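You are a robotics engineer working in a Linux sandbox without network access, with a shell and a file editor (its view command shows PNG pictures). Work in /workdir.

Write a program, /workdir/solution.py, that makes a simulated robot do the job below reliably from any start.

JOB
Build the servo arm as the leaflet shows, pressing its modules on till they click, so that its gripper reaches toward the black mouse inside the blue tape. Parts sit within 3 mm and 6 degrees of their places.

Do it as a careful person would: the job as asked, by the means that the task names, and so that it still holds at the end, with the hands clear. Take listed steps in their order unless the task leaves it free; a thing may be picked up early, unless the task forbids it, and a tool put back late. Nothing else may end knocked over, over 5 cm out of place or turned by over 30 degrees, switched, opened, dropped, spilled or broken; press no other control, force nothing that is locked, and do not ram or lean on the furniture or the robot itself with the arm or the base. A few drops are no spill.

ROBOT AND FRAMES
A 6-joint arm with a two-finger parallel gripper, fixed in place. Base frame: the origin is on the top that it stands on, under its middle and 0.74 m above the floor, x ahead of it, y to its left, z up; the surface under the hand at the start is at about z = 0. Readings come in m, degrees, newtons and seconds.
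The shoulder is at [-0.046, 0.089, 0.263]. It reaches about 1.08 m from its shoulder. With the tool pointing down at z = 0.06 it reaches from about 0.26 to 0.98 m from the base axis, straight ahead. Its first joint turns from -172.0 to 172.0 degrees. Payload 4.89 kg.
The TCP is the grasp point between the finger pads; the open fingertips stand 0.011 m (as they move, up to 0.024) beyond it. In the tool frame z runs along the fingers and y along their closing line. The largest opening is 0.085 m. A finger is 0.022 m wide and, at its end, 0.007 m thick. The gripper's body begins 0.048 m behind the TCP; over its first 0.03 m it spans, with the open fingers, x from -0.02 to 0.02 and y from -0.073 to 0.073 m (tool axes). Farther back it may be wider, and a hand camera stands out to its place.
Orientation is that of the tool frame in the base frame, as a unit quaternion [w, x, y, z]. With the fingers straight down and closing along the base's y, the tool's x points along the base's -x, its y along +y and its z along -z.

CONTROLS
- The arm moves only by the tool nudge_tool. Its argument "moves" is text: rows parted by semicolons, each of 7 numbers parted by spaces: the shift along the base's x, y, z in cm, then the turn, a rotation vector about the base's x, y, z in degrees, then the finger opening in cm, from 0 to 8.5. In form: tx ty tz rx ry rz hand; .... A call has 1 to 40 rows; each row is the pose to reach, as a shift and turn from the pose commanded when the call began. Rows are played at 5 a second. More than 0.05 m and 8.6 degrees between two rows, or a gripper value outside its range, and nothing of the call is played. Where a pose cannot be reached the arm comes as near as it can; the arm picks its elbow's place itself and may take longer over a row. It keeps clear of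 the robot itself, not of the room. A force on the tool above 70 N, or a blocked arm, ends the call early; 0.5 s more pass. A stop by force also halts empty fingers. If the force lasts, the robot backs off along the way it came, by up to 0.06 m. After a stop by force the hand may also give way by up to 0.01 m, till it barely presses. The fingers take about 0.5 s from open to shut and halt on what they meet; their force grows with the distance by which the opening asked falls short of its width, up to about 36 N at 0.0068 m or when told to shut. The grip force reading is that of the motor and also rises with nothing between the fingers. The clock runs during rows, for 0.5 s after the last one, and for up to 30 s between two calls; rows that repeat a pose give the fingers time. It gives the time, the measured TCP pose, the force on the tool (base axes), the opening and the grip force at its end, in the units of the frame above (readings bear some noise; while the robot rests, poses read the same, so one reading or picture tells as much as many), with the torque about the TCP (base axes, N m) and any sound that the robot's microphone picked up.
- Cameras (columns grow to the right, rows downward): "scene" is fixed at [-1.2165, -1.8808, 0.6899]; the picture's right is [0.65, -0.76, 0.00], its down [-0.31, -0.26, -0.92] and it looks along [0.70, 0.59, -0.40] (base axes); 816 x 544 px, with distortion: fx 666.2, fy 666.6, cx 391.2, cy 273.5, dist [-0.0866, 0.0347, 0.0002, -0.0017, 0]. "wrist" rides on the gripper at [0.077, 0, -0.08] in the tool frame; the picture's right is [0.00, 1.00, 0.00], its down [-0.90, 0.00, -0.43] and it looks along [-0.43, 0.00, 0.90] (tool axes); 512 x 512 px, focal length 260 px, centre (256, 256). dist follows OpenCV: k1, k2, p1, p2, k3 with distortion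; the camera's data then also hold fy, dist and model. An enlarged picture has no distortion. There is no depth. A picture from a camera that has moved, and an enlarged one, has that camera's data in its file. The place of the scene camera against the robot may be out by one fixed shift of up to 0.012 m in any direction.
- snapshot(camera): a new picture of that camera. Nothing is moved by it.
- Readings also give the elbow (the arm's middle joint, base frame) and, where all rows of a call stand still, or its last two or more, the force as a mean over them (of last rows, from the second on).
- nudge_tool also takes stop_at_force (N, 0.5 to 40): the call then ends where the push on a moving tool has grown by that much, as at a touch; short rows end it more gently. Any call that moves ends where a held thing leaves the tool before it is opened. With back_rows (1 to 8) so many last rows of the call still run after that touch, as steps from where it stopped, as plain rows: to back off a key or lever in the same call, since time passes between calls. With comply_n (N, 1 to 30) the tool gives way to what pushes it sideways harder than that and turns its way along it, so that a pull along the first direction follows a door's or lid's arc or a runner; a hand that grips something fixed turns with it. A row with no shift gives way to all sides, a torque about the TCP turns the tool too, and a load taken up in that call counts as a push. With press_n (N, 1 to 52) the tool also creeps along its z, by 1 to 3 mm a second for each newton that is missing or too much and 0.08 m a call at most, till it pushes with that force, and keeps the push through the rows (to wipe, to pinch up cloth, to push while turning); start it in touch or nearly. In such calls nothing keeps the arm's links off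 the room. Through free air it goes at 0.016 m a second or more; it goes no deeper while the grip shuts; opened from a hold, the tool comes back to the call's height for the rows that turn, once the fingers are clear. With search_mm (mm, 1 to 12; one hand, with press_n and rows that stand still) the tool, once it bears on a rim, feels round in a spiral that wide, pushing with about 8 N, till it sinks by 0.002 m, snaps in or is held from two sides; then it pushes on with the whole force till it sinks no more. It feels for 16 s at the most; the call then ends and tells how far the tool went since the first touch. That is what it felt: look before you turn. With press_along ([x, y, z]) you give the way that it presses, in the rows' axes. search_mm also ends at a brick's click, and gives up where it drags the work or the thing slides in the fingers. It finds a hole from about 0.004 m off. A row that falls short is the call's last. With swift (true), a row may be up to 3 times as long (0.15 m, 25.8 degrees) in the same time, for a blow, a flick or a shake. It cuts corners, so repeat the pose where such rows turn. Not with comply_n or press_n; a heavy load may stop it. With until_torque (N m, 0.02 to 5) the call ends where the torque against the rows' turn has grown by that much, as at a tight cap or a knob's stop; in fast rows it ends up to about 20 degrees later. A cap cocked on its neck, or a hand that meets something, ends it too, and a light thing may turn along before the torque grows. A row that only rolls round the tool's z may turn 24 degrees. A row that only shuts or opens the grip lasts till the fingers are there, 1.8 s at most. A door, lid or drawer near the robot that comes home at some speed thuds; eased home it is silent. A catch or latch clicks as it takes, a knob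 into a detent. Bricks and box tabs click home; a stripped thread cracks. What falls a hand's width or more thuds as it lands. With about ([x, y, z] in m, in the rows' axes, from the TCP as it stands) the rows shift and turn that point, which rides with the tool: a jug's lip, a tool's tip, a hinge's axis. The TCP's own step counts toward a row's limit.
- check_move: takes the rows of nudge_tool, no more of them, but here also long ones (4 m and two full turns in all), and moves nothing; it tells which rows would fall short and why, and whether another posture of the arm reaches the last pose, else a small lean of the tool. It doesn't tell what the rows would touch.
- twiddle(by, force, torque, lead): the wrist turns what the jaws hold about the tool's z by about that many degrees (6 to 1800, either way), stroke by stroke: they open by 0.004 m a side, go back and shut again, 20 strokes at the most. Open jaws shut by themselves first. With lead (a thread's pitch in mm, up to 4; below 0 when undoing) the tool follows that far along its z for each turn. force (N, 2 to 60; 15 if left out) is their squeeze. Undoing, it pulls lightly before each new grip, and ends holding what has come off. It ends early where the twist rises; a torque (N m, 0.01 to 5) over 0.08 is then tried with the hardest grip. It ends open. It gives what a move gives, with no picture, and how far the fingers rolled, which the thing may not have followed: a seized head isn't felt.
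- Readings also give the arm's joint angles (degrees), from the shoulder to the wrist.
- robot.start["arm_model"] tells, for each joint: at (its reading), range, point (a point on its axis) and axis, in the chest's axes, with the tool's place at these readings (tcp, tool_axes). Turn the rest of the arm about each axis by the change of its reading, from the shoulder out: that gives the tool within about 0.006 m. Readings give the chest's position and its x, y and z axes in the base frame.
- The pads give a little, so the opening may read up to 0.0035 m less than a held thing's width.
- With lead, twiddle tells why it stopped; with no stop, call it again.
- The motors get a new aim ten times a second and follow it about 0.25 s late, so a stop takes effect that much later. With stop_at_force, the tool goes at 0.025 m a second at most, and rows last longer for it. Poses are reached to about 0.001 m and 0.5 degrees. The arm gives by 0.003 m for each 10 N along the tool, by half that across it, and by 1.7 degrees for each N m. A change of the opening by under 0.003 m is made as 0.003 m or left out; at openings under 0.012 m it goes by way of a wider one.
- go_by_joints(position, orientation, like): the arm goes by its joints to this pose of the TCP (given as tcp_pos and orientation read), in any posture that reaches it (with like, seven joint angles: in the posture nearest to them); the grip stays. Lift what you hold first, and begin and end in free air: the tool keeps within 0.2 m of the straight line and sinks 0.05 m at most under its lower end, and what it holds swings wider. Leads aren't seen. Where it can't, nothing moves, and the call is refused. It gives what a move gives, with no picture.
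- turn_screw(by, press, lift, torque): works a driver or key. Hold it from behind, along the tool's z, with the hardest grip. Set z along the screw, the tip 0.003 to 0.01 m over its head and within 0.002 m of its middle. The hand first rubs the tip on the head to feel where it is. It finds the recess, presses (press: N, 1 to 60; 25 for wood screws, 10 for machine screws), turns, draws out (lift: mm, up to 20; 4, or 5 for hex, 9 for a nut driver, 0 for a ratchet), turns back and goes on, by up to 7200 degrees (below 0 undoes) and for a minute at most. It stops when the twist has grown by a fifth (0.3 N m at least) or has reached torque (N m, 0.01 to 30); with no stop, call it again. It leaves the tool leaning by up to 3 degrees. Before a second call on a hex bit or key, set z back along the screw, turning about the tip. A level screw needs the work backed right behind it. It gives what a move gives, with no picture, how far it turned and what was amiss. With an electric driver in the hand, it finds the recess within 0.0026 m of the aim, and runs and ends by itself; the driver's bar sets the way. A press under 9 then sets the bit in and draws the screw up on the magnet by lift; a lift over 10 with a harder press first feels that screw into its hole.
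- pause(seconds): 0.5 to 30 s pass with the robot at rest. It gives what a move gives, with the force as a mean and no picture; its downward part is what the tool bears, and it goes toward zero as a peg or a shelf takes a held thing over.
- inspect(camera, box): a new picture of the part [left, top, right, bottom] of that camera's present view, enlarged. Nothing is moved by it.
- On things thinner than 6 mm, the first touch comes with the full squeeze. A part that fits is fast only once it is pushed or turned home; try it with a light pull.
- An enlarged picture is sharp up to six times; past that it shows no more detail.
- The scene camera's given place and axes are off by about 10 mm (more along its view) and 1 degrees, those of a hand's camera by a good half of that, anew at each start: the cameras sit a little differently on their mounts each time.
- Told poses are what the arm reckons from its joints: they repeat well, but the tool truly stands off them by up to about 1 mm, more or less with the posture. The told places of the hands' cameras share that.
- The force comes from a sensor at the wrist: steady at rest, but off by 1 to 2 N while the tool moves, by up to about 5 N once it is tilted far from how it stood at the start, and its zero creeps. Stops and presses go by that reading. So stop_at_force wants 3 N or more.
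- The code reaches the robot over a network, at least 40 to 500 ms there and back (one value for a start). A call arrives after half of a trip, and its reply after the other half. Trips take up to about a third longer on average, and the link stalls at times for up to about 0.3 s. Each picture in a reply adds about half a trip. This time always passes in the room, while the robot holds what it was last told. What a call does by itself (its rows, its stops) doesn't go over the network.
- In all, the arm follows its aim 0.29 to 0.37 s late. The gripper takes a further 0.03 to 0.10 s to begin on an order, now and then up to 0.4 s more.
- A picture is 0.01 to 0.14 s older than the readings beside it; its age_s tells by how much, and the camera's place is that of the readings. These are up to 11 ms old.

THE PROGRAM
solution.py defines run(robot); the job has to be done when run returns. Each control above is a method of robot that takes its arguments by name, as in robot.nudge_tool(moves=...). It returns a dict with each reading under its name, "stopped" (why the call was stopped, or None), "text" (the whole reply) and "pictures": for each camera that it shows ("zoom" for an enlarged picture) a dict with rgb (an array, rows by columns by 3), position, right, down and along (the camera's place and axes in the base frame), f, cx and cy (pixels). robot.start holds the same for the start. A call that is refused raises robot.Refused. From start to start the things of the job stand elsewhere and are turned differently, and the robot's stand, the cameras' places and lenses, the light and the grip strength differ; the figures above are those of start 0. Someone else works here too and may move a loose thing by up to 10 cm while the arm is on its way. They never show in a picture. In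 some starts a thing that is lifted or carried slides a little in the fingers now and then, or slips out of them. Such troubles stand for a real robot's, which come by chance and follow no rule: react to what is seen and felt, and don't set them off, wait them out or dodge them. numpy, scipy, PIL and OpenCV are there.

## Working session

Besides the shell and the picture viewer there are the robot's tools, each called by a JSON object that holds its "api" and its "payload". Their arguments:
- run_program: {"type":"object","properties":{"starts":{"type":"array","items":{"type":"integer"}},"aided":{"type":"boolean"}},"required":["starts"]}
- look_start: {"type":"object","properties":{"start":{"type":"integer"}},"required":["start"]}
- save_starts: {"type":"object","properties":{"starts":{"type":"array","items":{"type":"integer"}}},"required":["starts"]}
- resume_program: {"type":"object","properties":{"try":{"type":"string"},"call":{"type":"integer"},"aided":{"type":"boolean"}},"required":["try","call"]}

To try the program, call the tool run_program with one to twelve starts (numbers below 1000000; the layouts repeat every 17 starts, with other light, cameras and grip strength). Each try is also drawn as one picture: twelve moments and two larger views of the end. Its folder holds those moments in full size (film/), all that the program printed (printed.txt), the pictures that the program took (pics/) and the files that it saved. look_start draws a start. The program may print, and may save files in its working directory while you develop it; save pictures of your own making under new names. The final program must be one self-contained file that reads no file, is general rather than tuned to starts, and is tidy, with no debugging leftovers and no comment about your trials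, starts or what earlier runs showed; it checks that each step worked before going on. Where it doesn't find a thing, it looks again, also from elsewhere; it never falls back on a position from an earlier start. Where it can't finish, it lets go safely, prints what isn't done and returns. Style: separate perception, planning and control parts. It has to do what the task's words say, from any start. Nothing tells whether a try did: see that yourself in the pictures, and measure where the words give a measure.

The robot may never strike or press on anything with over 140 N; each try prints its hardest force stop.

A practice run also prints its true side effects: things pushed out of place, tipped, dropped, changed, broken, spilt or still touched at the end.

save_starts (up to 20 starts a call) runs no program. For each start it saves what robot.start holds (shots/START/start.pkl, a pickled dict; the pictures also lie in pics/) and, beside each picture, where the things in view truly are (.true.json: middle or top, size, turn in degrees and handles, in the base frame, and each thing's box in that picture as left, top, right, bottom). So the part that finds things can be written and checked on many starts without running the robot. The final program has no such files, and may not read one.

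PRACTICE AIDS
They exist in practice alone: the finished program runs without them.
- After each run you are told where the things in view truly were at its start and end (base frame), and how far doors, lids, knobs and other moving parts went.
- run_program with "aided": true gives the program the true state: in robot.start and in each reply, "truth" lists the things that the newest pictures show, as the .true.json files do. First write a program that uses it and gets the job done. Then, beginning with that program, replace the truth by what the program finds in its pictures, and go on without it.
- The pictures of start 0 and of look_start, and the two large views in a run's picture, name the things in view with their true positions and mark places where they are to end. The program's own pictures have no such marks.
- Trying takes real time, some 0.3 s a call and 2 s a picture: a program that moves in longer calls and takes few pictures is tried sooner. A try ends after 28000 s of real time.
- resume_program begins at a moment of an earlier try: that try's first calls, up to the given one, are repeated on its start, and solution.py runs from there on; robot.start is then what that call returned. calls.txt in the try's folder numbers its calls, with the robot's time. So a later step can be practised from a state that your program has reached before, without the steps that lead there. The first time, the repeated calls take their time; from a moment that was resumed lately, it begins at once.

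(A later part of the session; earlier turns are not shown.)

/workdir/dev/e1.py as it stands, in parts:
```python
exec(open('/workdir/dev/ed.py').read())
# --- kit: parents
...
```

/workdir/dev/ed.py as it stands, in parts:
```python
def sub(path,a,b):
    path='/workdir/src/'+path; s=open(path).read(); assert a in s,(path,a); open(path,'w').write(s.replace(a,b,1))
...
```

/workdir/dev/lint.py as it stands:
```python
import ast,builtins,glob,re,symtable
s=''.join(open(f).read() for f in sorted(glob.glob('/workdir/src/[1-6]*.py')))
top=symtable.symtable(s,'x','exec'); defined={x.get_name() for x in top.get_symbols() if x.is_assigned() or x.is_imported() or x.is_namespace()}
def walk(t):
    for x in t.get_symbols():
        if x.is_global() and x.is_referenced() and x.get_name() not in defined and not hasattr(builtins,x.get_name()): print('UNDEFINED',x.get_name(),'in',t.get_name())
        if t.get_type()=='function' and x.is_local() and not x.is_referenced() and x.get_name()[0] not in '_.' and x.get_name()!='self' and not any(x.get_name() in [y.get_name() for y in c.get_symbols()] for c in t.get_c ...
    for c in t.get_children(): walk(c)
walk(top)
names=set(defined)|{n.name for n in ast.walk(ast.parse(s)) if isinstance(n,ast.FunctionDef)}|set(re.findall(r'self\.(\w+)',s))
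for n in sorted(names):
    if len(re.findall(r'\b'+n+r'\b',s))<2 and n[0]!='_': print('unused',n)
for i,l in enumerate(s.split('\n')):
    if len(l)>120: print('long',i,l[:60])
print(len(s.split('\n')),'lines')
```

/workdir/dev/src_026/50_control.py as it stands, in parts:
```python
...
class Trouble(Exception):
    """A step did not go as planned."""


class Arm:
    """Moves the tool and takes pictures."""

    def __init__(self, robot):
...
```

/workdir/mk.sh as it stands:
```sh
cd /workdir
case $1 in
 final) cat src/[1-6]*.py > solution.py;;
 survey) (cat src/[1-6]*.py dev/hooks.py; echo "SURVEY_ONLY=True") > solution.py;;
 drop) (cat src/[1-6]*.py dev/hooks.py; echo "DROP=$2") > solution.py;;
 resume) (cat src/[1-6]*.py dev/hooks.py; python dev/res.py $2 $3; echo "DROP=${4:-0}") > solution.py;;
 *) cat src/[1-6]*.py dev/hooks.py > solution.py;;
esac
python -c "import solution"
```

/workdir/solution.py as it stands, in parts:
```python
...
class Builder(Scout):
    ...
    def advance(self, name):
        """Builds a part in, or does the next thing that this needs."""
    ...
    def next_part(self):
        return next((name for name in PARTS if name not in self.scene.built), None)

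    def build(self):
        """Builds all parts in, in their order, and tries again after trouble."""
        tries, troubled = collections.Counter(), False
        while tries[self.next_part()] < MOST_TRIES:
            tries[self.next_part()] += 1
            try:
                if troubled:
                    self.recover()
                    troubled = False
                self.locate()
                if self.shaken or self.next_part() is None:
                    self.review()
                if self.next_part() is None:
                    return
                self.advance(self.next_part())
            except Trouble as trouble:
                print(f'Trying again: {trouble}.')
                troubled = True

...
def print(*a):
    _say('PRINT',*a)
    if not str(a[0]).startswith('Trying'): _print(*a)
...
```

```bash
cd /workdir && cat src/35_search.py
```

```text
FAINT_EDGE, CLEAR_EDGE = 0.018, 0.07


def ramp(values, zero, one):
    return np.clip((values - zero) / (one - zero), 0, 1)


def table_colour(views):
    """The commonest grey in some views."""
    colours = np.concatenate([view.smooth[::4, ::4].reshape(-1, 3) for view in views])
    light = colours.mean(1)
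    grey = (np.ptp(colours, axis=1) < 0.25 * light) & (light > 0.45 * np.percentile(light, 90))
    return np.median(colours[grey], axis=0)


@dataclass
class Grid:
    """Square cells on a plane: the frame of its first cell, the cells' size, and their numbers in x and y."""
    frame: np.ndarray
    cell: float
    size: tuple

    @classmethod
    def about(cls, frame, half, cell):
        counts = np.ceil(np.broadcast_to(half, 2) / cell).astype(int)
        return cls(frame @ pose((*(-counts * cell), 0)), cell, tuple(2 * counts + 1))

    def points(self, columns, rows):
        return apply(self.frame, np.stack([columns * self.cell, rows * self.cell, np.zeros(np.shape(rows))], -1))

    def all_points(self):
        return self.points(*np.meshgrid(*map(np.arange, self.size)))

    def cells(self, points, eye=None):
        """Where points fall on the grid: straight down, or along the rays from an eye."""
        local = apply(inverse(self.frame), points)
        if eye is not None:
            eye = apply(inverse(self.frame), eye)
            local = eye + (local - eye) * eye[2] / np.maximum(eye[2] - local[..., 2:], 5.0)
        return local[..., :2] / self.cell

    def raised(self, height):
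        return Grid(self.frame @ pose((0, 0, height)), self.cell, self.size)

    def gather(self, view, image):
        """A view's image laid on the grid."""
        camera = np.array([[view.focal, 0, view.centre[0]], [0, view.focal, view.centre[1]], [0, 0, 1]])
        matrix = camera @ (inverse(view.frame) @ self.frame)[:3, [0, 1, 3]] * [self.cell, self.cell, 1]
        flat = cv2.warpPerspective(image, matrix, self.size, flags=cv2.INTER_LINEAR | cv2.WARP_INVERSE_MAP)
        depth = matrix[2, 0] * np.arange(self.size[0]) + matrix[2, 1] * np.arange(self.size[1])[:, None] + matrix[2, 2]
        flat[depth < 20] = 0
        return flat


def tints(ratios):
    """Darkness and two axes of hue, from colours over the table's; all are zero on the table."""
    red, green, blue = cv2.split(ratios)
    light = np.maximum(np.maximum(red, green), blue)
    warm, verdant = (red - blue) / (light + 0.15), (1.15 * green - 0.58 * (red + blue)) / (light + 0.15)
    strength = cv2.magnitude(warm, verdant)
    gain = ramp(strength, 0.1, 0.35) / (strength + 1e-6)
    return [ramp(light, 0.56, 0.34), warm * gain, verdant * gain]


def edge_channels(ratios):
    """The edges' strength times the cosine and sine of twice their direction."""
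    roots = np.sqrt(ratios)
    along_x, along_y = (cv2.Sobel(roots, cv2.CV_32F, *way, scale=0.125) for way in ((1, 0), (0, 1)))
    xx, yy, xy = (cv2.transform(a * b, np.full((1, 3), 1 / 3))
                  for a, b in ((along_x, along_x), (along_y, along_y), (along_x, along_y)))
    gain = 1.3 * ramp(np.sqrt(xx + yy), FAINT_EDGE, CLEAR_EDGE) / (xx + yy + 1e-9)
    return [blurred(channel * gain, 0.9) for channel in (xx - yy, 2 * xy)]


def features(ratios):
    return np.array(tints(ratios) + edge_channels(ratios))


def features_on(grid, view):
    """A view's features on a grid, and where they hold."""
    blur = 0.4 * grid.cell * view.focal / np.linalg.norm(view.frame[:3, 3] - grid.points(*np.divide(grid.size, 2)))
    ratios = grid.gather(view, blurred(view.smooth, max(blur, 0.3)) / view.lens.table.astype(np.float32))
    valid = cv2.erode((grid.gather(view, view.free_of_hand) > 0.9).astype(np.float32), np.ones((5, 5)))
    return features(ratios) * valid, valid


def paint(sheets, grid, eye):
    """Draws lists of (shape, pose) on a grid as an eye sees them, one below the other: colours and cover."""
    width, height = grid.size
    canvas = np.zeros((len(sheets), 2 * height, 2 * width, 4), np.uint8)
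    canvas[..., :3] = 128
    for sheet, things in zip(canvas, sheets):
        for shape, place in things:
            cuts = np.cumsum([len(solid.points) for solid in shape.solids])
            outlines = np.split((grid.cells(apply(place, shape.points), eye) * 32 + 8).astype(np.int32), cuts)
            for number in shape.back_to_front(apply(inverse(place), eye)):
                material = shape.solids[number].material
                colour = [128.0 * value for value in COLOURS[material]] + [40 if material == 'metal' else 128]
                cv2.fillConvexPoly(sheet, cv2.convexHull(outlines[number]), colour, shift=4)
    strip = cv2.resize(canvas.reshape(-1, 2 * width, 4), None, fx=0.5, fy=0.5, interpolation=cv2.INTER_AREA)
    strip = strip.astype(np.float32) / 128
    return blurred(strip[..., :3], 0.5), strip[..., 3]


def templates(shape, places, grid, eye):
    """For a shape in each place: the features it should show, the cells' weights (with a rim), and its cover."""
    colours, cover = paint([[(shape, place)] for place in places], grid, eye)
    weight = np.where((cover > 0.3) & (cover < 0.33), cover, cv2.dilate(np.sign(cover), np.ones((5, 5))))
    sheets = (len(places), -1, grid.size[0])
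    return features(colours).reshape(5, *sheets), weight.reshape(sheets), cover.reshape(sheets)


def backdrop(seen, things, grid, eye):
    """The tints that some known things should show, and how the features seen differ from theirs."""
    colours, cover = paint([sorted(things, key=lambda thing: apply(thing[1], thing[0].middle)[2])], grid, eye)
    expected = features(colours)
    alike = np.min([np.linalg.norm(seen[:3] - np.roll(expected[:3], way, (1, 2)), axis=0)
                    for way in itertools.product((-1, 0, 1), repeat=2)], axis=0) < 0.5
    covered = cv2.dilate(cover, np.ones((3, 3))) > 0
    edged = cv2.dilate(cv2.magnitude(*expected[3:]), np.ones((3, 3))) > 0.3
    return expected[:3], np.concatenate([(seen - expected)[:3] * ~(alike & covered), seen[3:] * ~edged])


def match(views, shape, attitudes, spot, reach, others=(), cell=2.0):
    """Tries a shape in each attitude all round a spot: the best (likeness, pose) for each attitude.

    The likeness compares what the shape would change in the known scene with what is seen to differ from it.
    """
    plane = pose(np.add(spot, (0, 0, 10)))
    places = [shifted(attitude, spot) for attitude in attitudes]
    corners = np.concatenate([apply(place, shape.corners) for place in places])
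    steps = int(reach / cell)
    sums = np.zeros((2, len(places), 2 * steps + 1, 2 * steps + 1), np.float32)
    for view in views:
        eye = view.frame[:3, 3]
        extent = Grid(plane, cell, (1, 1)).cells(corners, eye).clip(-150, 150)
        low, high = np.floor(extent.min(0)) - 4, np.ceil(extent.max(0)) + 5
        small = Grid(plane @ pose((*low * cell, 0)), cell, tuple((high - low).astype(int)))
        large = Grid(small.frame @ pose((-steps * cell, -steps * cell, 0)), cell,
                     tuple(fft.next_fast_len(int(side) + 2 * steps, real=True) for side in small.size))
        seen, valid = features_on(large, view)
        behind, seen = backdrop(seen, others, large, eye) if others else (0 * seen[:3], seen)
        behind, seen = behind * valid, seen * valid
        image = fft.rfft2(np.array([*seen, -(seen[:3] * behind).sum(0), (behind ** 2).sum(0), (seen ** 2).sum(0),
                                    0.3 + 0.7 * valid, *(-2 * behind)]))[:, None]
        for first in range(0, len(places), 24):
            wanted, weight, cover = templates(shape, places[first:first + 24], small, eye)
            pattern = fft.rfft2(np.array([*(wanted * weight), cover, weight, (wanted ** 2).sum(0) * weight]),
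                                valid.shape).conj()
            shared = (image[:6] * pattern[:6]).sum(0)
            total = (image[6:9] * pattern[5:]).sum(0) + (image[9:] * pattern[:3]).sum(0)
            sums[:, first:first + 24] += fft.irfft2([shared, total], valid.shape)[..., :2 * steps + 1, :2 * steps + 1]
    found = []
    for scores, place in zip(2 * sums[0] / np.maximum(sums[1], 1), places):
        row, column = np.unravel_index(scores.argmax(), scores.shape)
        found.append((float(scores[row, column]), shifted(place, ((column - steps) * cell, (row - steps) * cell, 0))))
    return found


def all_yaws(rest, period=360.0, step=15.0):
    return [pose(yaw=yaw) @ rest for yaw in np.arange(0, period, step)]


def read_words(shape, period, place, views):
    """Turns a standing shape so that its words read best: (how well they do, pose)."""
    grid = Grid.about(pose((0, 0, shape.high[2])), shape.high[:2] - 1, 0.4)
    sheet = np.zeros(grid.size[::-1], np.float32)
    for text, xs, ys in shape.words:
        ink = np.zeros((120, 60 * len(text)), np.uint8)
        cv2.putText(ink, text, (10, 80), cv2.FONT_HERSHEY_SIMPLEX, 2, 255, 7)
        left, top, width, height = cv2.boundingRect(ink)
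        (x0, y0), (x1, y1) = np.round(grid.cells(np.c_[xs, ys, (0, 0)])).astype(int)
        sheet[y0:y1, x0:x1] = cv2.resize(ink[top:top + height, left:left + width][::-1], (x1 - x0, y1 - y0),
                                         interpolation=cv2.INTER_AREA)
    sheet = blurred(sheet, 2.0)[8:-8, 8:-8]
    options = []
    for turned in (place @ pose(yaw=spin) for spin in np.arange(0, 360, period)):
        top = replace(grid, frame=turned @ grid.frame)
        flat = [top.gather(view, view.smooth[..., 0])[2:-2, 2:-2] for view in views]
        fits = [cv2.matchTemplate(blurred(image - blurred(image, 12), 1.2), sheet, cv2.TM_CCOEFF_NORMED)
                for image in flat]
        options.append((np.abs(fits).max((1, 2)).mean(), turned))
    return max(options, key=score)


def judge(shape, period, found, views, others):
    """The merit of a sighting, and its pose, turned so that the shape's words read best."""
    spot = foot(shape, found.place)
    alike = match(views, shape, [shifted(found.place, -spot)], spot, 0, others, 1.5)[0][0]
    merit = 0.6 * alike + 0.4 * np.nan_to_num(found.support, nan=0.3).mean()
    facing = [view for view in views if unit(view.frame[:3, 3] - spot) @ found.place[:3, 2] > 0.4]
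    if shape.words and facing:
        legible, turned = read_words(shape, period, found.place, facing)
        return merit + legible - 0.6, turned
    return merit, found.place


def polish(shape, period, place, views, others=(), reach=8.0):
    """Fits a shape near a pose, keeping its height and tilt: (merit, pose). With no reach, edges alone lead it."""
    if not views:
        return 0.0, place
    all_round = period < 90 and abs(place[2, 2]) > 0.999
    turns, sigmas = ((0,), ON_TABLE[:5] + (0.001,)) if all_round else (np.arange(-9, 10, 3), ON_TABLE)
    if reach:
        spot = foot(shape, place)
        attitudes = [pose(yaw=yaw) @ shifted(place, -spot) for yaw in turns]
        place = max(match(views, shape, attitudes, spot, reach, others), key=score)[1]
    return judge(shape, period, fit_pose(shape, place, views, sigmas, (3.5, 2.5, 1.5, 1, 0.8), others), views, others)


def examine(part, place, views, others):
    """Fits a part near where it is thought to be, also turned end for end: (merit, pose)."""
    merit, fitted = max((polish(part.shape, part.period, place, views, others, reach) for reach in (0, 14)), key=score)
    if part.period > 180 or place[2, 2] < 0.9:
        spot = foot(part.shape, fitted)
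        other = polish(part.shape, part.period, pose(spot, yaw=180) @ shifted(fitted, -spot), views, others)
        if other[0] > merit + 0.02:
            return other
    return merit, fitted


def find_board(view, spot):
    """The board's rough pose from one wide view, or None."""
    likeness, place = max(match([view], BOARD, all_yaws(rests(BOARD)[0], step=7.5), spot, 480, cell=5.0), key=score)
    return fit_board(place, view).place if likeness > 0.6 else None


def fit_board(place, view):
    return fit_pose(BOARD, place, [view], (20, 20, 20, 0.1, 0.1, 5), (18, 14, 10, 7, 5, 3, 2))


def fit_mate(assembly, board, point, view, others):
    """Fits the board's pose to the pieces on it that lie near a point, given in its frame."""
    near = [solid for solid in assembly.solids if solid.gap(np.array([point]))[0] < 55]
    far = [solid for solid in assembly.solids if solid not in near]
    others = others + [(Shape(*far), board)] if far else others
    return fit_pose(Shape(*near), board, [view], (1, 1, 0.15, 0.02, 0.02, 0.1), (2, 1.5, 1, 0.8), others)


def fit_spin(shape, place, view, others):
    """By how much a shape is turned about its own z axis from a pose; zero if the view does not tell."""
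    found = fit_pose(shape, place, [view], (1, 1, 0.3, 0.02, 0.02, 6), (2.5, 2, 1.5, 1, 0.8), others, place[:3, :3])
    return yaw_of(inverse(place) @ found.place) if found.support[0] > 0.6 else 0.0


def refit_board(assembly, board, views):
    """Finds the board with all that is built on it near its last pose."""
    attitudes = [pose(yaw=yaw_of(board) + yaw) for yaw in np.arange(-30, 31, 3)]
    rough = max(match(views, assembly, attitudes, board[:3, 3], 140, cell=4.0), key=score)[1]
    return fit_pose(assembly, rough, views, (20, 20, 0.1, 0.01, 0.01, 5), (8, 5, 3, 2, 1.5, 1, 0.8))


def fit_hold(shape, hold, view, others, wide=False):
    """Fits a held part: it can slide and turn only in the plane of the pads."""
    sigmas, reaches = ((8, 0.15, 8, 0.1, 12, 0.15), (7, 5, 3, 2, 1.5, 1, 0.8)) if wide else \
        ((0.4, 0.15, 3, 0.1, 4, 0.15), (2, 1.5, 1, 0.8))
    found = fit_pose(shape, view.tool @ hold, [view], sigmas, reaches, others, view.tool[:3, :3])
    return Sighting(inverse(view.tool) @ found.place, np.nan_to_num(found.support))


def slide_in_hand(shape, before, view, others):
    """How a held part has moved in the tool's frame since an earlier sighting; None if the view does not tell."""
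    best = fit_hold(shape, before.place, view, others)
    if best.support < 0.85 * before.support:
        centre = pose(apply(before.place, shape.middle))
        starts = [centre @ small_pose((x, 0, z, 0, tilt, 0)) @ inverse(centre) @ before.place
                  for x, z, tilt in itertools.product((0, -6, 6), (0, 7), (0, -10, 10))]
        fits = [fit_hold(shape, start, view, others, wide=True) for start in starts]
        best = max([best] + fits, key=lambda fit: fit.support[0])
    if best.support < 0.6 * before.support:
        return None
    drawn = [view.pixels(apply(view.tool @ fit.place, shape.corners)) for fit in (before, best)]
    moved = np.linalg.norm(drawn[1] - drawn[0], axis=1).mean() * np.linalg.norm(view.lens.mount[:3, 3]) / view.focal
    return best.place @ inverse(before.place) if moved > 0.45 else np.eye(4)
```

```bash
cd /workdir && sed -n 1,370p src/40_planning.py
```

```text
# ======================================================================================
# Planning
# ======================================================================================

HOVER = 60.0                # how far before a grasp the hand stops to look
EASY_REACH = 620.0          # the distance from the shoulder at which the arm moves most freely
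PLAY = 1.2                  # by how much a socket can turn on its peg
STANDING = 0.9995           # the cosine of the tilt up to which a part counts as upright


class Kinematics:
    """The arm's joint angles and links for a tool pose, with the elbow up and the wrist down."""

    def __init__(self, start):
        model = start['arm_model']
        points, axes = np.array(model['point']) * 1000, np.array(model['axis'])
        side = axes[1]
        self.shoulder = np.array(start['chest position']) * 1000 + points[0]
        self.offset = (points[6] - points[0]) @ side
        self.upper, self.fore = (np.linalg.norm(np.cross(points[b] - points[a], side)) for a, b in ((1, 3), (3, 4)))
        self.wrist = abs((points[6] - points[4]) @ axes[5])
        self.hand = (np.array(model['tcp']) * 1000 - points[5]) @ axes[6]
        self.limits = np.delete(np.array(model['range']), 2, axis=0) + [3, -3]
        self.limits[1, 0] = -13         # the elbow stays out of the space behind the robot
        self.limits[2] = (9, 157)
        self.limits[4] = (25, 155)

    def solve(self, tool):
        """Joint angles and the links as (end, end, radius); None where the pose is out of reach."""
        along = tool[:3, 2]
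        centre = tool[:3, 3] - self.hand * along
        x, y, _ = centre - self.shoulder
        if np.hypot(x, y) < self.offset + 12:
            return None
        swing = np.degrees(np.arctan2(y, x) - np.arcsin(self.offset / np.hypot(x, y)))
        ahead, side = heading(swing), heading(swing + 90)
        stub = unit(np.array([-along[2] * side[1], along[2] * side[0], along[0] * side[1] - along[1] * side[0]]))
        knuckle = centre - self.wrist * stub
        out, up = (knuckle - self.shoulder) @ ahead, knuckle[2] - self.shoulder[2]
        cosine = (out ** 2 + up ** 2 - self.upper ** 2 - self.fore ** 2) / (2 * self.upper * self.fore)
        if abs(cosine) > 1:
            return None
        bend = np.arccos(cosine)
        lean = np.arctan2(out, up) - np.arctan2(self.fore * np.sin(bend), self.upper + self.fore * cosine)
        pitch = lean + bend - np.arctan2(-stub[2], stub @ ahead)
        roll = np.arctan2(tool[:3, 1] @ stub, -tool[:3, 0] @ stub)
        joints = np.r_[swing, np.degrees([lean, bend, pitch, np.arccos(np.clip(along @ side, -1, 1)), roll])]
        if (joints < self.limits[:, 0]).any() or (joints > self.limits[:, 1]).any():
            return None
        elbow = self.shoulder + self.upper * (ahead * np.sin(lean) + np.array(Z) * np.cos(lean))
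        aside = self.offset * side
        links = [(self.shoulder + aside, elbow + aside, 62), (elbow, elbow + aside, 62), (elbow, knuckle - aside, 50),
                 (knuckle - aside - 20 * side, knuckle, 46), (knuckle - 25 * stub, centre, 44),
                 (centre - 25 * along, centre + 90 * along, 44)]
        return joints, links

    def reaches(self, tool):
        return self.solve(tool) is not None

    def eased(self, tool, roll):
        """A pose close by that takes the joints away from their ends."""
        outward = unit((tool[:3, 3] - self.shoulder) * (1, 1, 0))
        shift = 12 * outward * np.sign(EASY_REACH - self.radius(tool[:3, 3]))
        return shifted(tool, shift) @ pose(yaw=np.clip(roll, -165, 165) - roll)

    def roll(self, tool):
        return self.solve(tool)[0][5]

    def radius(self, points):
        return np.linalg.norm((points - self.shoulder)[..., :2], axis=-1)

    def serves(self, point):
        """Whether a point lies clear of the robot's own base and not far beyond its reach."""
        return 160 < self.radius(point) < 1170

    def bearing(self, point):
        return np.degrees(np.arctan2(point[1] - self.shoulder[1], point[0] - self.shoulder[0]))

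    def coordinates(self, tool):
        """Bearing, radius, height, lean (x, y) and yaw; the yaw follows the last joint's winding."""
        x, y, _ = tool[:3, 3] - self.shoulder
        along = tool[:3, 2]
        lean = unit([along[1], -along[0], 0]) * np.degrees(np.arccos(np.clip(-along[2], -1, 1)))
        bearing, yaw = np.degrees(np.arctan2(y, x)), yaw_of(turn(-lean) @ tool[:3, :3] @ DOWNWARD)
        solved = self.solve(tool)
        wound = solved[0][0] - solved[0][5] if solved else bearing
        return np.array([bearing, np.hypot(x, y), tool[2, 3], lean[0], lean[1], wound + wrap(yaw - wound)])

    def tool_at(self, values):
        bearing, radius, height, lean_x, lean_y, yaw = values
        place = np.r_[self.shoulder[:2] + radius * heading(bearing)[:2], height]
        return pose(place, turn((lean_x, lean_y, 0)) @ turn((0, 0, yaw)) @ DOWNWARD)


@dataclass
class Scene:
    """What the robot knows of the table."""
    table: float                                    # the height below which nothing may go
    board: np.ndarray = None
    wall: np.ndarray = None                         # a frame whose y axis points out of the free space
    ground: np.ndarray = None                       # the sides of a region that surely is table
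    loose: dict = field(default_factory=dict)       # name of a part: its pose
    built: dict = field(default_factory=dict)       # name of a part: its pose on the board
    fixtures: list = field(default_factory=list)    # (shape, pose)
    clutter: np.ndarray = field(default_factory=lambda: np.zeros((0, 3)))
    barred: list = field(default_factory=list)      # poses of the tool that it could not get to

    def structure(self):
        """The board and the parts on it as (shape, pose) in the board's frame."""
        return [(BOARD, np.eye(4))] + [(PARTS[name].shape, place) for name, place in self.built.items()]

    def lying_free(self):
        """The parts on the board that no click holds."""
        return [name for name in self.built if not PARTS[name].clicks]

    def assembly(self):
        """The same as one shape."""
        return Shape(*[Solid(solid.material, apply(place, solid.points))
                       for shape, place in self.structure() for solid in shape.solids])

    def things(self, without=None):
        """All known things as (shape, pose)."""
        found = [(PARTS[name].shape, place) for name, place in self.loose.items() if name != without] + self.fixtures
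        if self.board is not None:
            found += [(shape, self.board @ place) for shape, place in self.structure()]
        return found

    def around(self, point, distance, without=None):
        """The known things that come within about a distance of a point, seen from above."""
        return [(shape, place) for shape, place in self.things(without)
                if np.linalg.norm((apply(place, shape.middle) - point)[:2]) < distance + shape.radius]

    def floors(self, spot, reach):
        """The levels near a spot on which a dropped part may lie, as (middle, reach)."""
        tops = collections.defaultdict(list)
        for solid in self.assembly().solids:
            corners = apply(self.board, solid.points)
            if np.linalg.norm((corners - spot)[:, :2], axis=1).min() < reach or not tops:
                tops[round((solid.high[2] - DECK) / 14)].append(corners)
        found = [(np.r_[spot[:2], self.table], reach)]
        for level, corners in tops.items():
            low, high = (pick(np.concatenate(corners), 0)[:2] for pick in (np.min, np.max))
            low, high = np.maximum(low - 15, spot[:2] - reach), np.minimum(high + 15, spot[:2] + reach)
            if (low < high).all():
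                found.append((np.r_[(low + high) / 2, self.table + DECK + 14 * level], (high - low).max() / 2))
        return found

    def levels(self, point):
        """The heights of the table, and of the board if it lies near a point."""
        over_board = (np.abs(apply(inverse(self.board), point)[:2]) < BOARD.high[:2] + 20).all()
        return [self.table] + [self.table + DECK] * int(over_board)

    def cloud(self, without=None):
        return np.concatenate([apply(place, surface(shape)) for shape, place in self.things(without)] + [self.clutter])

    def before(self, name):
        """The scene as it will be when it is a part's turn."""
        done = list(PARTS)[:list(PARTS).index(name)]
        return replace(self, built={**{other: pose(PARTS[other].seat) for other in done}, **self.built},
                       loose={other: place for other, place in self.loose.items() if other not in done})

    def enclose(self):
        """Bounds the free space by the leaflets' backs, and takes what lies between the known things for table."""
        corners = np.concatenate([apply(place, shape.corners) for shape, place in self.things()])
        self.wall = self.board @ pose((0, max(apply(inverse(self.board), corners)[:, 1].max(), 380), 0))
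        feet = np.concatenate([apply(place, shape.corners) for shape, place in self.things() if shape is not LEAFLET])
        self.ground = ConvexHull(feet[:, :2]).equations

    def note(self, name, place):
        """Takes in where a part was found; what was taken for clutter there is that part."""
        self.loose[name] = place
        lifted = np.c_[self.clutter[:, :2], np.full(len(self.clutter), apply(place, PARTS[name].shape.middle)[2])]
        self.clutter = self.clutter[PARTS[name].shape.gap(apply(inverse(place), lifted)) > 16]

    def true_seat(self, name, seat):
        """A part's seat as the part under it really stands; the play of their joint takes up some of a twist."""
        part = PARTS[name]
        if not part.parent:
            return seat
        under = self.built[part.parent]
        twist = wrap(yaw_of(under), PARTS[part.parent].period)
        error = under @ inverse(pose(PARTS[part.parent].seat, yaw=yaw_of(under) - twist))
        return spun(error @ seat, part.mate, -np.clip(twist, -PLAY, PLAY))

    def in_the_way(self, name):
        """The loose parts that lie where a part is to go."""
        seated = [(PARTS[name].shape, self.board @ pose(PARTS[name].seat))]
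        return [other for other, place in self.loose.items()
                if other != name and overlaps(PARTS[other].shape, place, seated, -4.0)]

    def bars(self, tool):
        return any(is_near(tool, other, 12, 8) for other in self.barred)


def box_gaps(boxes, points):
    """The least distance from each box to some points."""
    if not len(points):
        return np.full(len(boxes), np.inf)
    outside = np.maximum(boxes[:, None, 0] - points, points - boxes[:, None, 1])
    return (np.sqrt((np.maximum(outside, 0) ** 2).sum(2)) + np.minimum(outside.max(2), 0)).min(1)


def distances_to_line(points, first, second):
    share = np.clip((points - first) @ (second - first) / ((second - first) ** 2).sum(), 0, 1)
    return np.linalg.norm(points - first - share[:, None] * (second - first), axis=1)


CORNERS = np.array(list(itertools.product((0, 1), repeat=3)))


def box_corners(boxes, frame):
    return apply(frame, boxes[:, CORNERS, np.arange(3)])


def lowest(boxes, frame):
    return box_corners(boxes, frame)[..., 2].min()


@dataclass
class Load:
    """A part in the fingers."""
    name: str
    width: float            # between the pads
    hold: np.ndarray        # the part's pose in the tool's frame

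    @property
    def shape(self):
        return PARTS[self.name].shape


class Space:
    """Tells how far the hand, its load and the arm keep from the things on the table."""

    def __init__(self, kinematics, scene, without=None):
        self.kinematics, self.scene, self.table = kinematics, scene, scene.table
        cloud = scene.cloud(without)
        self.points = cloud[cloud[:, 0].argsort()]
        self.columns = self.points.T.copy()
        tall = cloud[cloud[:, 2] > 45]
        self.tall = tall[np.unique(np.round(tall / 10), axis=0, return_index=True)[1]]

    def near(self, boxes, frame, within):
        """The least gap between some boxes and the things, counted up to a limit."""
        bounds = np.array([boxes[:, 0].min(0) - within, boxes[:, 1].max(0) + within])
        corners = box_corners(bounds[None], frame)[0]
        low, high = corners.min(0), corners.max(0)
        slab = slice(*np.searchsorted(self.columns[0], (low[0], high[0])))
        _, y, z = self.columns[:, slab]
        close = self.points[slab][(y > low[1]) & (y < high[1]) & (z > low[2]) & (z < high[2])]
        local = (close - frame[:3, 3]) @ frame[:3, :3]
        return min(box_gaps(boxes, local[((local > bounds[0]) & (local < bounds[1])).all(1)]).min(), within)

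    def room(self, tool, opening, load=None, within=30.0):
        """The least gap, counted up to a limit; below zero where the pose is blocked or out of reach."""
        solved = self.kinematics.solve(tool)
        if solved is None:
            return -100.0
        boxes = hand_boxes(opening)
        if lowest(boxes[:2], tool) < self.table + 1.2:
            return -100.0
        gap = min(self.near(boxes[:6], tool, within), self.near(boxes[6:], tool, within),
                  lowest(boxes[4:], tool) - self.table)
        if self.scene.wall is not None:
            gap = min(gap, -box_corners(boxes, inverse(self.scene.wall) @ tool)[..., 1].max())
        for first, second, radius in solved[1][2:]:
            gap = min(gap, min(first[2], second[2]) - radius - self.table)
        for first, second, radius in solved[1]:
            if len(self.tall) and min(first[2], second[2]) - radius - within < self.tall[:, 2].max():
                gap = min(gap, distances_to_line(self.tall, first, second).min() - radius - 6)
        if load is not None:
            place = tool @ load.hold
            gap = min(gap, self.near(load.shape.bounds, place, within), foot(load.shape, place)[2] - self.table)
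        return gap

    def sees(self, eye, spot):
        """Whether nothing tall stands between an eye and a spot."""
        return not len(self.tall) or distances_to_line(self.tall, spot + 40 * unit(eye - spot), eye).min() > 18

    def room_along(self, tools, opening, load=None, needed=-99.0):
        least = np.inf
        for tool in tools:
            least = min(least, self.room(tool, opening, load))
            if least < needed:
                break
        return least


def straight(first, second, spacing=20.0):
    """Poses on the straight way between two poses, without the first."""
    shift, spin = second[:3, 3] - first[:3, 3], turn_of(second[:3, :3] @ first[:3, :3].T)
    count = int(max(np.linalg.norm(shift) / spacing, np.linalg.norm(spin) / 6)) + 1
    return [pose(first[:3, 3] + shift * k / count, turn(spin * k / count) @ first[:3, :3]) for k in range(1, count + 1)]


def arc(kinematics, first, second, height):
    """Poses that rise to a height, swing over and sink again; lower where the reach demands it."""
    start, goal = kinematics.coordinates(first), kinematics.coordinates(second)
    change = goal - start
    length = np.hypot(np.radians(change[0]) * max(start[1], goal[1]), change[1])
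    count = int(max(length / 22, (abs(change[5]) + np.hypot(*change[3:5])) / 6)) + 1
    corners = []
    for share in np.linspace(0, 1, count + 1):
        values = start + share * change
        for level in np.r_[np.arange(height, min(start[2], goal[2]), -12.0), values[2]]:
            tool = kinematics.tool_at(np.r_[values[:2], level, values[3:]])
            if kinematics.reaches(tool):
                corners.append(tool)
                break
        else:
            return None
    corners = [first] + corners + [second]
    legs = [(a, b) for a, b in zip(corners, corners[1:]) if max(difference(a, b)) > 0.01]
    return [tool for a, b in legs for tool in straight(a, b, 25)] or [second]


def arcs(space, first, second, opening, load=None, cruise=0.0, margin=22.0):
    """Ways between two poses: those that keep a margin, the lowest first, and then the roomiest of the others."""
    ends = min(space.room(first, opening, load), space.room(second, opening, load))
    needed = min(margin, ends - 1.5)
    least, tight = min(3.0, needed - 1), []
    for height in max(first[2, 3], second[2, 3], cruise) + np.array([0, 25, 50, 80, 115, 150, 200, 260, 330]):
        tools = arc(space.kinematics, first, second, height)
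        if tools is None:
            continue
        between = [tool for tool in tools if min(np.linalg.norm((tool - end)[:2, 3]) for end in (first, second)) > 35]
        room = space.room_along(tools, opening, load, least)
        if room >= needed and space.room_along(between, opening, load, margin) >= margin:
            yield tools
        elif room > least:
            tight.append((room - height / 100, tools))
    yield from (tools for _, tools in sorted(tight, key=score, reverse=True))


def way_out(space, tool, opening, load):
    """Poses that lead from a pose to one from which the hand can rise, if something overhangs it."""
    needed = min(space.room(tool, opening, load), 10) - 1.5
    for distance in (0, 40, 80, 130):
        options = []
        for angle in range(0, 360, 30 if distance else 360):
            way = straight(tool, shifted(tool, distance * (heading(angle) + (0, 0, 0.15))), 10)
            above = [shifted(way[-1], (0, 0, rise)) for rise in range(20, 240, 20)]
            above = list(itertools.takewhile(space.kinematics.reaches, above))
            room = space.room_along(way + above, opening, load, needed)
            if room >= needed:
                options.append((room + space.room(way[-1], opening, load), way))
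        if options:
            return max(options, key=score)[1]
    return [tool]


def routes(space, first, second, opening, load=None, cruise=0.0):
    """Ways between two poses: arcs from one to the other, or else arcs that begin and end a little aside."""
    direct = arcs(space, first, second, opening, load, cruise)
    best = next(direct, None)
    if best is not None:
        yield best
        yield from direct
    else:
        out, back = (way_out(space, end, opening, load) for end in (first, second))
        for between in arcs(space, out[-1], back[-1], opening, load, cruise):
            yield out + between + back[::-1] + [second]


def attitude(yaw, toward=0.0, lean=0.0):
    """The tool's axes: turned by a yaw, and leaning so that the fingers point toward a bearing."""
    return turn(heading(toward - 90) * lean) @ turn((0, 0, yaw)) @ DOWNWARD
```

```bash
cd /workdir && sed -n 371,720p src/40_planning.py
```

```text
def viewpoints(space, lens, spot, distance, yaw, lean, unhidden=False):
    """Free poses from which the camera sees a spot along the fingers.

    Those come first that are nearest to a wished yaw and lean (outward, leftward), both from the spot's bearing.
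    """
    bearing = space.kinematics.bearing(spot)
    options = itertools.product((0, 50, -50, 100, -100, 180), range(-40, 41, 10), (-30, -20, 0, 20, 30), (0, 90))
    for spin, outward, leftward, farther in sorted(
            options, key=lambda o: abs(o[0]) / 4 + np.hypot(o[1] - lean[0], o[2] - lean[1]) + o[3] / 5):
        slant = np.hypot(outward, leftward)
        axes = attitude(bearing + yaw + spin, bearing + np.degrees(np.arctan2(leftward, outward)), slant)
        away = (distance + farther) / np.cos(np.radians(slant)) ** 0.7
        tool = pose(spot - axes[:, 2] * away - axes @ lens.mount[:3, 3], axes)
        if space.room(tool, FULL_OPENING) >= 20 and (not unhidden or space.sees((tool @ lens.mount)[:3, 3], spot)):
            yield tool


def finger_axes(closing, up, lean=0.0):
    """The tool's axes for closing along a line, with the fingers pointing down but for a lean about that line."""
    along = turn(closing * lean) @ unit(closing * (closing @ up) - up)
    return np.c_[np.cross(closing, along), closing, along]


def pinch_pose(pinch, place, flip):
    """The tool's pose for a pinch on a standing part."""
    axes = finger_axes(np.array(pinch.closing, float) * flip, np.array(Z))
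    return place @ pose(pinch.point, axes) @ pose((0, 0, pinch.depth - tip_reach(pinch.width)))


def lean_cost(lean):
    return np.abs(lean) / 25 + (lean / 40) ** 2


def extremes(values, masks):
    """The least and the greatest of some values within each of several masks."""
    return np.array([np.where(masks, values, 1e3).min(-1), np.where(masks, values, -1e3).max(-1)])


def pad_places(points, up, slack):
    """Where the pads would meet two opposite faces of a part that lies on a table: (cost, width, point).

    All is in the tool's axes, about the part's centroid; the point lies between the fingertips.
    The slack is by how much the faces may be out of square.
    """
    x, y, z = points.T
    slides, tips = (grid.ravel() for grid in np.meshgrid(np.arange(x.min() // 5 + 1, x.max() / 5) * 5,
                                                         np.arange(z.min() + 7, z.max() + 8, 3.5)))
    aside, behind = np.abs(x - slides[:, None]), tips[:, None] - z
    met = (aside < 10) & (behind > 1) & (behind < 36)
    sides, inner = extremes(y, (aside < 12.5) & (behind > -1.5)), extremes(y, met & (aside < 6))
    widths, spots = sides[1] - sides[0], np.c_[slides, sides.mean(0), tips]
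    floor_gaps = spots @ up - 11 * abs(up[0]) - (widths / 2 + 12) * abs(up[1]) - (points @ up).min()
    good = (np.abs(sides - inner).max(0) < slack) & (widths > 7) & (widths < 74) & (floor_gaps > 2.2)
    faces = [met[good] & (np.abs(y - side[good, None]) < slack + 0.4) for side in sides]
    bounds = np.array([[extremes(values, face) for values in (x, z)] for face in faces])
    low, high = bounds[:, :, 0].max(0), bounds[:, :, 1].min(0)
    size, lever = np.linalg.norm(np.maximum(high - low, 0), axis=0), np.linalg.norm(low + high, axis=0) / 2
    costs = (30 + 1.5 * lever) / np.maximum(size, 1) + np.maximum(4 - floor_gaps[good], 0) / 2
    firm = (high - low > -0.5).all(0) & (size > 6) & (lever < 4 * size)
    return sorted(zip(costs[firm], widths[good][firm], spots[good][firm]), key=score)


def stretches(values):
    """The ranges along the closing line that are tried: all of a part, or the two ends of a long one."""
    low, high = values.min() - 20, values.max() + 20
    return [(low, high)] if high - low < 150 else [(low, low + 70), (high - 70, high)]


def closing_lines(part, up, rough):
    """The lines along which the fingers may close on a part, each with the width that it must have, if any."""
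    if rough:
        ways = itertools.product(range(0, 180, 15), (0, -0.18, 0.18))
        return [(unit(heading(angle) + (0, 0, rise)) @ laid(part.shape, up)[:3, :3], None) for angle, rise in ways]
    lines = [(np.array(line, float), None) for line in (X, Y, Z)]
    if part.round_piece:
        axis, diameter = part.round_piece
        lines += [(turn(np.multiply(axis, angle)) @ Y, diameter) for angle in range(15, 180, 15) if angle != 90]
    return [(line, wanted) for line, wanted in lines if abs(line @ up) < 0.6]


@functools.cache
def grips(name, up, rough):
    """All ways to hold a part that lies with some direction up: (cost, width, the tool's pose in its frame).

    Rough grips need not be square to its faces; they are good only for dragging it.
    """
    part, up, found = PARTS[name], unit(up), []
    for (closing, wanted), lean in itertools.product(closing_lines(part, up, rough), np.arange(-67.5, 68, 7.5)):
        axes = finger_axes(closing, up, lean)
        points = (surface(part.shape) - part.shape.centroid) @ axes
        for low, high in stretches(points[:, 1]):
            piece, chosen = points[(points[:, 1] > low) & (points[:, 1] < high)], []
            for cost, width, spot in pad_places(piece, up @ axes, 6.0 if rough else 0.3):
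                fits = abs(width - (wanted or width)) < 1 and low + 12 < spot[1] - width / 2 < high - 12 - width
                alike = [other for wide, other in chosen if abs(wide - width) < 8]
                if fits and len(alike) < 5 and all(np.linalg.norm(spot - other) > 9 for other in alike):
                    chosen.append((width, spot))
                    tool = pose(part.shape.centroid, axes) @ pose(spot - (0, 0, tip_reach(width)))
                    cost += lean_cost(lean) + 5 * abs(closing @ up) + abs(spot[1]) / 10
                    found += [(cost, width, tool @ pose(yaw=yaw)) for yaw in (0, 180)]
    return sorted(found, key=score)


def grips_at(name, place, rough=False):
    return [(cost, width, place @ tool) for cost, width, tool in grips(name, tuple(place[2, :3].round(2)), rough)]


@dataclass
class Pick:
    """How to take a part: the tool's pose, the opening on the way in, and the gap that leaves."""
    load: Load
    tool: np.ndarray
    opening: float
    room: float
    rough: bool = False

    @property
    def hover(self):
        return self.tool @ pose((0, 0, -HOVER))


def plan_pick(space, name, place, width, tool):
    """The best opening for taking a part with the tool at a pose; None if the hand has no room."""
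    if not space.kinematics.reaches(tool) or space.scene.bars(tool):
        return None
    own = apply(inverse(tool) @ place, surface(PARTS[name].shape))
    shut_room = space.room(tool, width)
    if shut_room < 1 or box_gaps(hand_boxes(width)[2:], own).min() < 0:
        return None
    best, way = None, [tool @ pose((0, 0, -back)) for back in (0, 15, 35, HOVER)]
    for extra in (18, 12, 8, 5):
        opening = min(width + extra, FULL_OPENING)
        swept = hand_boxes(opening)
        swept[:, 0, 2] -= HOVER
        if box_gaps(swept, own).min() < 1.5:
            continue
        room = min(space.room_along(way, opening, needed=1.0), shut_room, extra / 2)
        if room > 1.0 and (best is None or room > best.room):
            best = Pick(Load(name, width, inverse(tool) @ place), tool, opening, room)
        if room >= extra / 2:
            break
    return best


def seat_room(space, load, seat):
    """The hand's room as it puts a load on its seat, opens and draws back."""
    tool = space.scene.board @ seat @ inverse(load.hold)
    way = [tool, shifted(tool, (0, 0, 20)), shifted(tool, (0, 0, 50)), tool @ pose((0, 0, -HOVER))]
    return -1.0 if space.scene.bars(tool) else space.room_along(way, load.width + 8, needed=0.8)


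def seatings(space, name, place):
    """Ways to take and seat a standing part with the tool upright: (cost, pick, the part's pose on the board)."""
    part = PARTS[name]
    turns = [(spin, 1) for spin in np.arange(0, 360, part.period)] if part.period < 180 else [(0, 1), (0, -1)]
    for (rank, pinch), (spin, flip) in itertools.product(enumerate(part.pinches), turns):
        start = place @ pose(yaw=spin)
        pick = plan_pick(space, name, start, pinch.width, pinch_pose(pinch, start, flip))
        end_spins = [spin] if part.shape.words else np.arange(0, 360, max(part.period, 90))
        for seat in [pose(part.seat, yaw=end_spin) for end_spin in end_spins if pick]:
            room = seat_room(space, pick.load, seat)
            if room < 0.8:
                continue
            tool = space.scene.board @ seat @ inverse(pick.load.hold)
            rolls = np.array([space.kinematics.roll(pick.tool), space.kinematics.roll(tool)])
            cost = abs(rolls[0] - rolls[1]) / 200 + np.maximum(abs(rolls) - 160, 0).sum() / 2
            room_above = space.room(shifted(tool, (0, 0, 45)), pinch.width + 8)
            cost -= min(pick.room, 7) + 0.5 * min(room, 4) + 0.1 * room_above
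            cost += 1.5 * rank * (not part.round_piece) + max(abs(rolls[1]) - 120, 0) * part.keyed_unseen
            yield cost, pick, seat


def plan_seating(space, name, place):
    """The best way to take a part to its seat: (pick, the part's pose on the board), or None."""
    if place[2, 2] < STANDING:
        return None
    best = min(seatings(space, name, place), key=score, default=None)
    if best is None and not PARTS[name].clicks and len(space.scene.built) > list(PARTS).index(name):
        return plan_slipping_in(space, name, place)
    return best and best[1:]


def plan_slipping_in(space, name, place):
    """Like plan_seating, but with the tool leaning, for a part that has to go back under the built arm."""
    seat = pose(PARTS[name].seat)
    for _, width, tool in grips_at(name, place):
        if seat_room(space, Load(name, width, inverse(tool) @ place), seat) > 2:
            pick = plan_pick(space, name, place, width, tool)
            if pick:
                return pick, seat
    return None


def free_spots(space, shape, near, count=24):
    """Spots on the table with room for a shape; best are the roomy ones near a point and in easy reach."""
    scene = space.scene
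    spots = Grid.about(scene.board, 640, 20.0).all_points().reshape(-1, 3)
    spots = spots[(spots[:, :2] @ scene.ground[:, :2].T + scene.ground[:, 2]).max(1) < 0]
    clear = KDTree(space.points[:, :2]).query(spots[:, :2])[0] - (shape.high - shape.low)[:2].min() / 2
    awkward = np.maximum(abs(space.kinematics.radius(spots) - EASY_REACH) - 230, 0)
    cost = np.linalg.norm(spots - near, axis=1) / 90 - np.minimum(clear, 65) / 9 + awkward / 25
    chosen = []
    for spot in spots[clear > 18][np.argsort(cost[clear > 18])]:
        if len(chosen) < count and all(np.linalg.norm(spot - other) > 45 for other in chosen):
            chosen.append(spot)
    return chosen


def improves(before, after):
    """Whether a part has come much nearer to standing, by the cosines of its tilts."""
    return after > min(before + 0.2, 0.99)


def best_release(load, standing):
    """How best to let a load go on the table so that it stands, or comes nearer to it: (cost, up, up at rest)."""
    ups, ends = topples(load.shape)
    seen = ups @ load.hold[:3, :3].T
    floor = (apply(load.hold, load.shape.corners) @ seen.T).min(0)
    gaps = [(box_corners(hand_boxes(load.width + extra), np.eye(4)) @ seen.T).min(1) - floor for extra in (0, 12)]
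    gaps = np.minimum(*gaps)
    tipping = angle_between(ups, ends)
    costs = 7 * (1 - ends[:, 2]) + 4 * (ends[:, 2] < 0.99) + 20 * ~improves(standing, ends[:, 2])
    costs += (tipping > 1) * (3 + tipping / 7) + lean_cost(angle_between(seen, -np.array(Z))) + 5 * np.abs(seen[:, 1])
    able = (gaps[:4].min(0) > 1.8) & (gaps[4:].min(0) > 5) & (seen[:, 2] < -0.38) & (np.abs(seen[:, 1]) < 0.72)
    best = np.where(able & (ends[:, 2] > standing - 0.2), costs, np.inf)
    return best.min(), ups[best.argmin()], ends[best.argmin()]


def transfers(space, name, place):
    """Ways to take a part and let it go nearer to standing, about the best first: (pick, up, up at rest)."""
    options = []
    for cost, width, tool in grips_at(name, place):
        if space.kinematics.reaches(tool):
            more, up, end = best_release(Load(name, width, inverse(tool) @ place), place[2, 2])
            options += [(cost + more, width, tool, up, end)] * int(np.isfinite(more))
    waiting = []
    for cost, width, tool, up, end in sorted(options, key=score):
        while waiting and waiting[0][0] <= cost:
            yield waiting.pop(0)[1:]
        pick = plan_pick(space, name, place, width, tool)
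        if pick:
            waiting = sorted(waiting + [(cost + max(6 - pick.room, 0), pick, up, end)], key=score)
    yield from (option[1:] for option in waiting)


def plan_transfer(space, name, place, accept):
    """Takes a part and lays it down elsewhere: (pick, (its pose when let go, its pose at rest)), or None."""
    shape, refused = PARTS[name].shape, set()
    spots = free_spots(space, shape, foot(shape, place))
    for pick, up, end in itertools.islice(transfers(space, name, place), 30):
        held, budget = laid(shape, up), 12
        fallen = toppled(shape, held, end)
        for spot in spots:
            options = []
            for there in (pose(spot, yaw=yaw) for yaw in range(0, 360, 30)):
                tool, final = there @ held @ inverse(pick.load.hold), there @ fallen
                key = (*spot, *final[:2, :3].round(1).ravel())
                if key in refused or space.scene.bars(tool) or not space.kinematics.reaches(tool):
                    continue
                clear = min(space.near(shape.bounds, each, 50) for each in (there @ held, final))
                way = [tool @ pose((0, 0, -back)) for back in (0, 30, HOVER)] + [shifted(tool, (0, 0, 30))]
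                if clear > 18 and space.room_along(way, pick.load.width + 12, needed=4) >= 4:
                    spun = abs(space.kinematics.roll(tool) - space.kinematics.roll(pick.tool))
                    options.append((spun / 15 - clear, key, there @ held, final))
            for _, key, goal, final in sorted(options, key=score)[:3]:
                if accept(final):
                    return pick, (goal, final)
                refused.add(key)
                budget -= 1
            if budget <= 0:
                break
    return None


def easy_to_seat(space, name, place):
    return place[2, 2] > STANDING and any(pick.room >= 4 and space.room(pick.hover, pick.opening) >= 15
                                          for _, pick, _ in seatings(space, name, place))


def plan_remedy(kinematics, scene, name):
    """A transfer that brings a part to where it can be seated from, or at least be brought nearer to standing."""
    now, then = Space(kinematics, scene, name), Space(kinematics, scene.before(name), name)

    def accept(place):
        if place[2, 2] > STANDING:
            return easy_to_seat(then, name, place)
        return any(improves(place[2, 2], end[2]) for _, _, end in itertools.islice(transfers(now, name, place), 3))

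    return plan_transfer(now, name, scene.loose[name], accept)


def plan_drag(space, name, place):
    """For a part that no firm grip gets at: a rough pick, and the shift that drags it to a better spot."""
    shape, ground, spot = PARTS[name].shape, space.scene.ground, foot(PARTS[name].shape, place)

    def drawback(shift):
        awkward = max(abs(space.kinematics.radius(spot + shift) - EASY_REACH) - 200, 0)
        outside = max((ground[:, :2] @ (spot + shift)[:2] + ground[:, 2]).max(), 0)
        return awkward + 2 * outside - space.near(shape.bounds, shifted(place, shift), 60) / 2

    def steps(start, shift):
        return straight(start, shifted(start, shift), 10)

    needed = space.near(shape.bounds, place, 5) - 1
    shifts = sorted((length * heading(angle) for length in (35, 70) for angle in range(0, 360, 20)), key=drawback)
    shifts = [shift for shift in shifts if drawback(shift) < drawback(np.zeros(3)) - 8
              and all(space.near(shape.bounds, step, 5) >= needed for step in steps(place, shift))]
    for _, width, tool in grips_at(name, place, rough=True) if shifts else ():
        pick = plan_pick(space, name, place, width, tool)
        for shift in shifts if pick else ():
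            if space.room_along(steps(tool, shift) + [shifted(pick.hover, shift)], pick.opening, needed=1) > 1:
                return replace(pick, rough=True), shift
    return None


def blocker(kinematics, scene, name):
    """A neighbour that can be moved, and without which a part could be taken; None if there is none."""
    movable = scene.loose | {other: scene.board @ scene.built[other] for other in scene.lying_free()}
    distances = {other: difference(place, scene.loose[name])[0] for other, place in movable.items() if other != name}
    for other in sorted((other for other in distances if distances[other] < 170), key=distances.get):
        built = {key: seat for key, seat in scene.built.items() if key != other}
        freed = replace(scene, built=built, loose={key: place for key, place in scene.loose.items() if key != other})
        if next(transfers(Space(kinematics, freed, name), name, scene.loose[name]), None) and \
                plan_remedy(kinematics, replace(freed, loose={**scene.loose, other: movable[other]}), other):
            return other
    return None


def plan_push(space, name, place):
    """The tool's pose with its shut fingertips on top of a part, over its socket; None if there is no room."""
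    part = PARTS[name]
    above = np.r_[part.mate[:2], part.shape.high[2] + 10]
    top = above - np.array(Z) * part.shape.cast(above, -np.array([Z], float))[0][0]
    own, options = apply(place, surface(part.shape)), []
    for yaw in range(0, 360, 90):
        tool = place @ pose(top, attitude(yaw)) @ pose((0, 0, -tip_reach(0)))
        proud = -box_gaps(hand_boxes(0), apply(inverse(tool), own)).min()
        room = space.room_along([shifted(tool, (0, 0, up)) for up in (0, 30)], 0)
        if room > 2 and proud < 0.6:
            options.append((room - abs(space.kinematics.roll(tool)) / 30, tool))
    return max(options, key=score)[1] if options else None
```

```bash
cd /workdir && cp -r src dev/src_027 && cat > /tmp/e.py <<'EOF'
exec(open('/workdir/dev/ed.py').read())
sub(C,'''    """A step did not go as planned."""

''','''    """A step did not go as planned."""


SETBACKS = (Trouble, ValueError, LookupError, cv2.error)    # also what a fit raises on a picture that shows too little

''')
sub(J,'''                self.advance(self.next_part())
            except Trouble as trouble:''','''                self.advance(self.next_part())
            except SETBACKS as trouble:''')
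sub(J,'''            except Trouble as trouble:
                print(f'While withdrawing''','''            except SETBACKS as trouble:
                print(f'While withdrawing''')
sub(J,'''    except Trouble as trouble:
        print(f'Stopped: {trouble}.')''','''    except Exception as trouble:
        print(f'Stopped: {trouble}.')''')
EOF
python /tmp/e.py && sh mk.sh final && python dev/lint.py | grep -v "unused local"; sed -n 1,22p src/50_control.py; tail -32 solution.py; ls runs/026_start23; grep -n -i -E "truth|pickle|open\(|debug|trial|start [0-9]" solution.py
```

```text
unused run
2582 lines


# ======================================================================================
# Control
# ======================================================================================

GIVE = 0.37                 # mm by which the arm yields to each newton along the tool
MOST_TRIES = 12             # for each part


class Trouble(Exception):
    """A step did not go as planned."""


SETBACKS = (Trouble, ValueError, LookupError, cv2.error)    # also what a fit raises on a picture that shows too little


class Arm:
    """Moves the tool and takes pictures."""

    def __init__(self, robot):
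        self.robot = robot
                    self.review()
                if self.next_part() is None:
                    return
                self.advance(self.next_part())
            except SETBACKS as trouble:
                print(f'Trying again: {trouble}.')
                troubled = True

    def withdraw(self):
        """Ends with the hand empty and well above everything."""
        for _ in range(3):
            try:
                if self.load is not None:
                    self.recover()
                if self.scene.board is not None:
                    self.face(self.scene.board[:3, 3], 520)
                return
            except SETBACKS as trouble:
                print(f'While withdrawing: {trouble}.')


def run(robot):
    builder = Builder(robot)
    try:
        builder.find_board()
        builder.survey()
        builder.build()
    except Exception as trouble:
        print(f'Stopped: {trouble}.')
    builder.withdraw()
    left = [name for name in PARTS if name not in builder.scene.built]
    print('Not built in: ' + ', '.join(left) if left else 'The servo arm is built.')
calls.txt
film
film.png
log.pkl
log.txt
pics
printed.txt
solution.py
```

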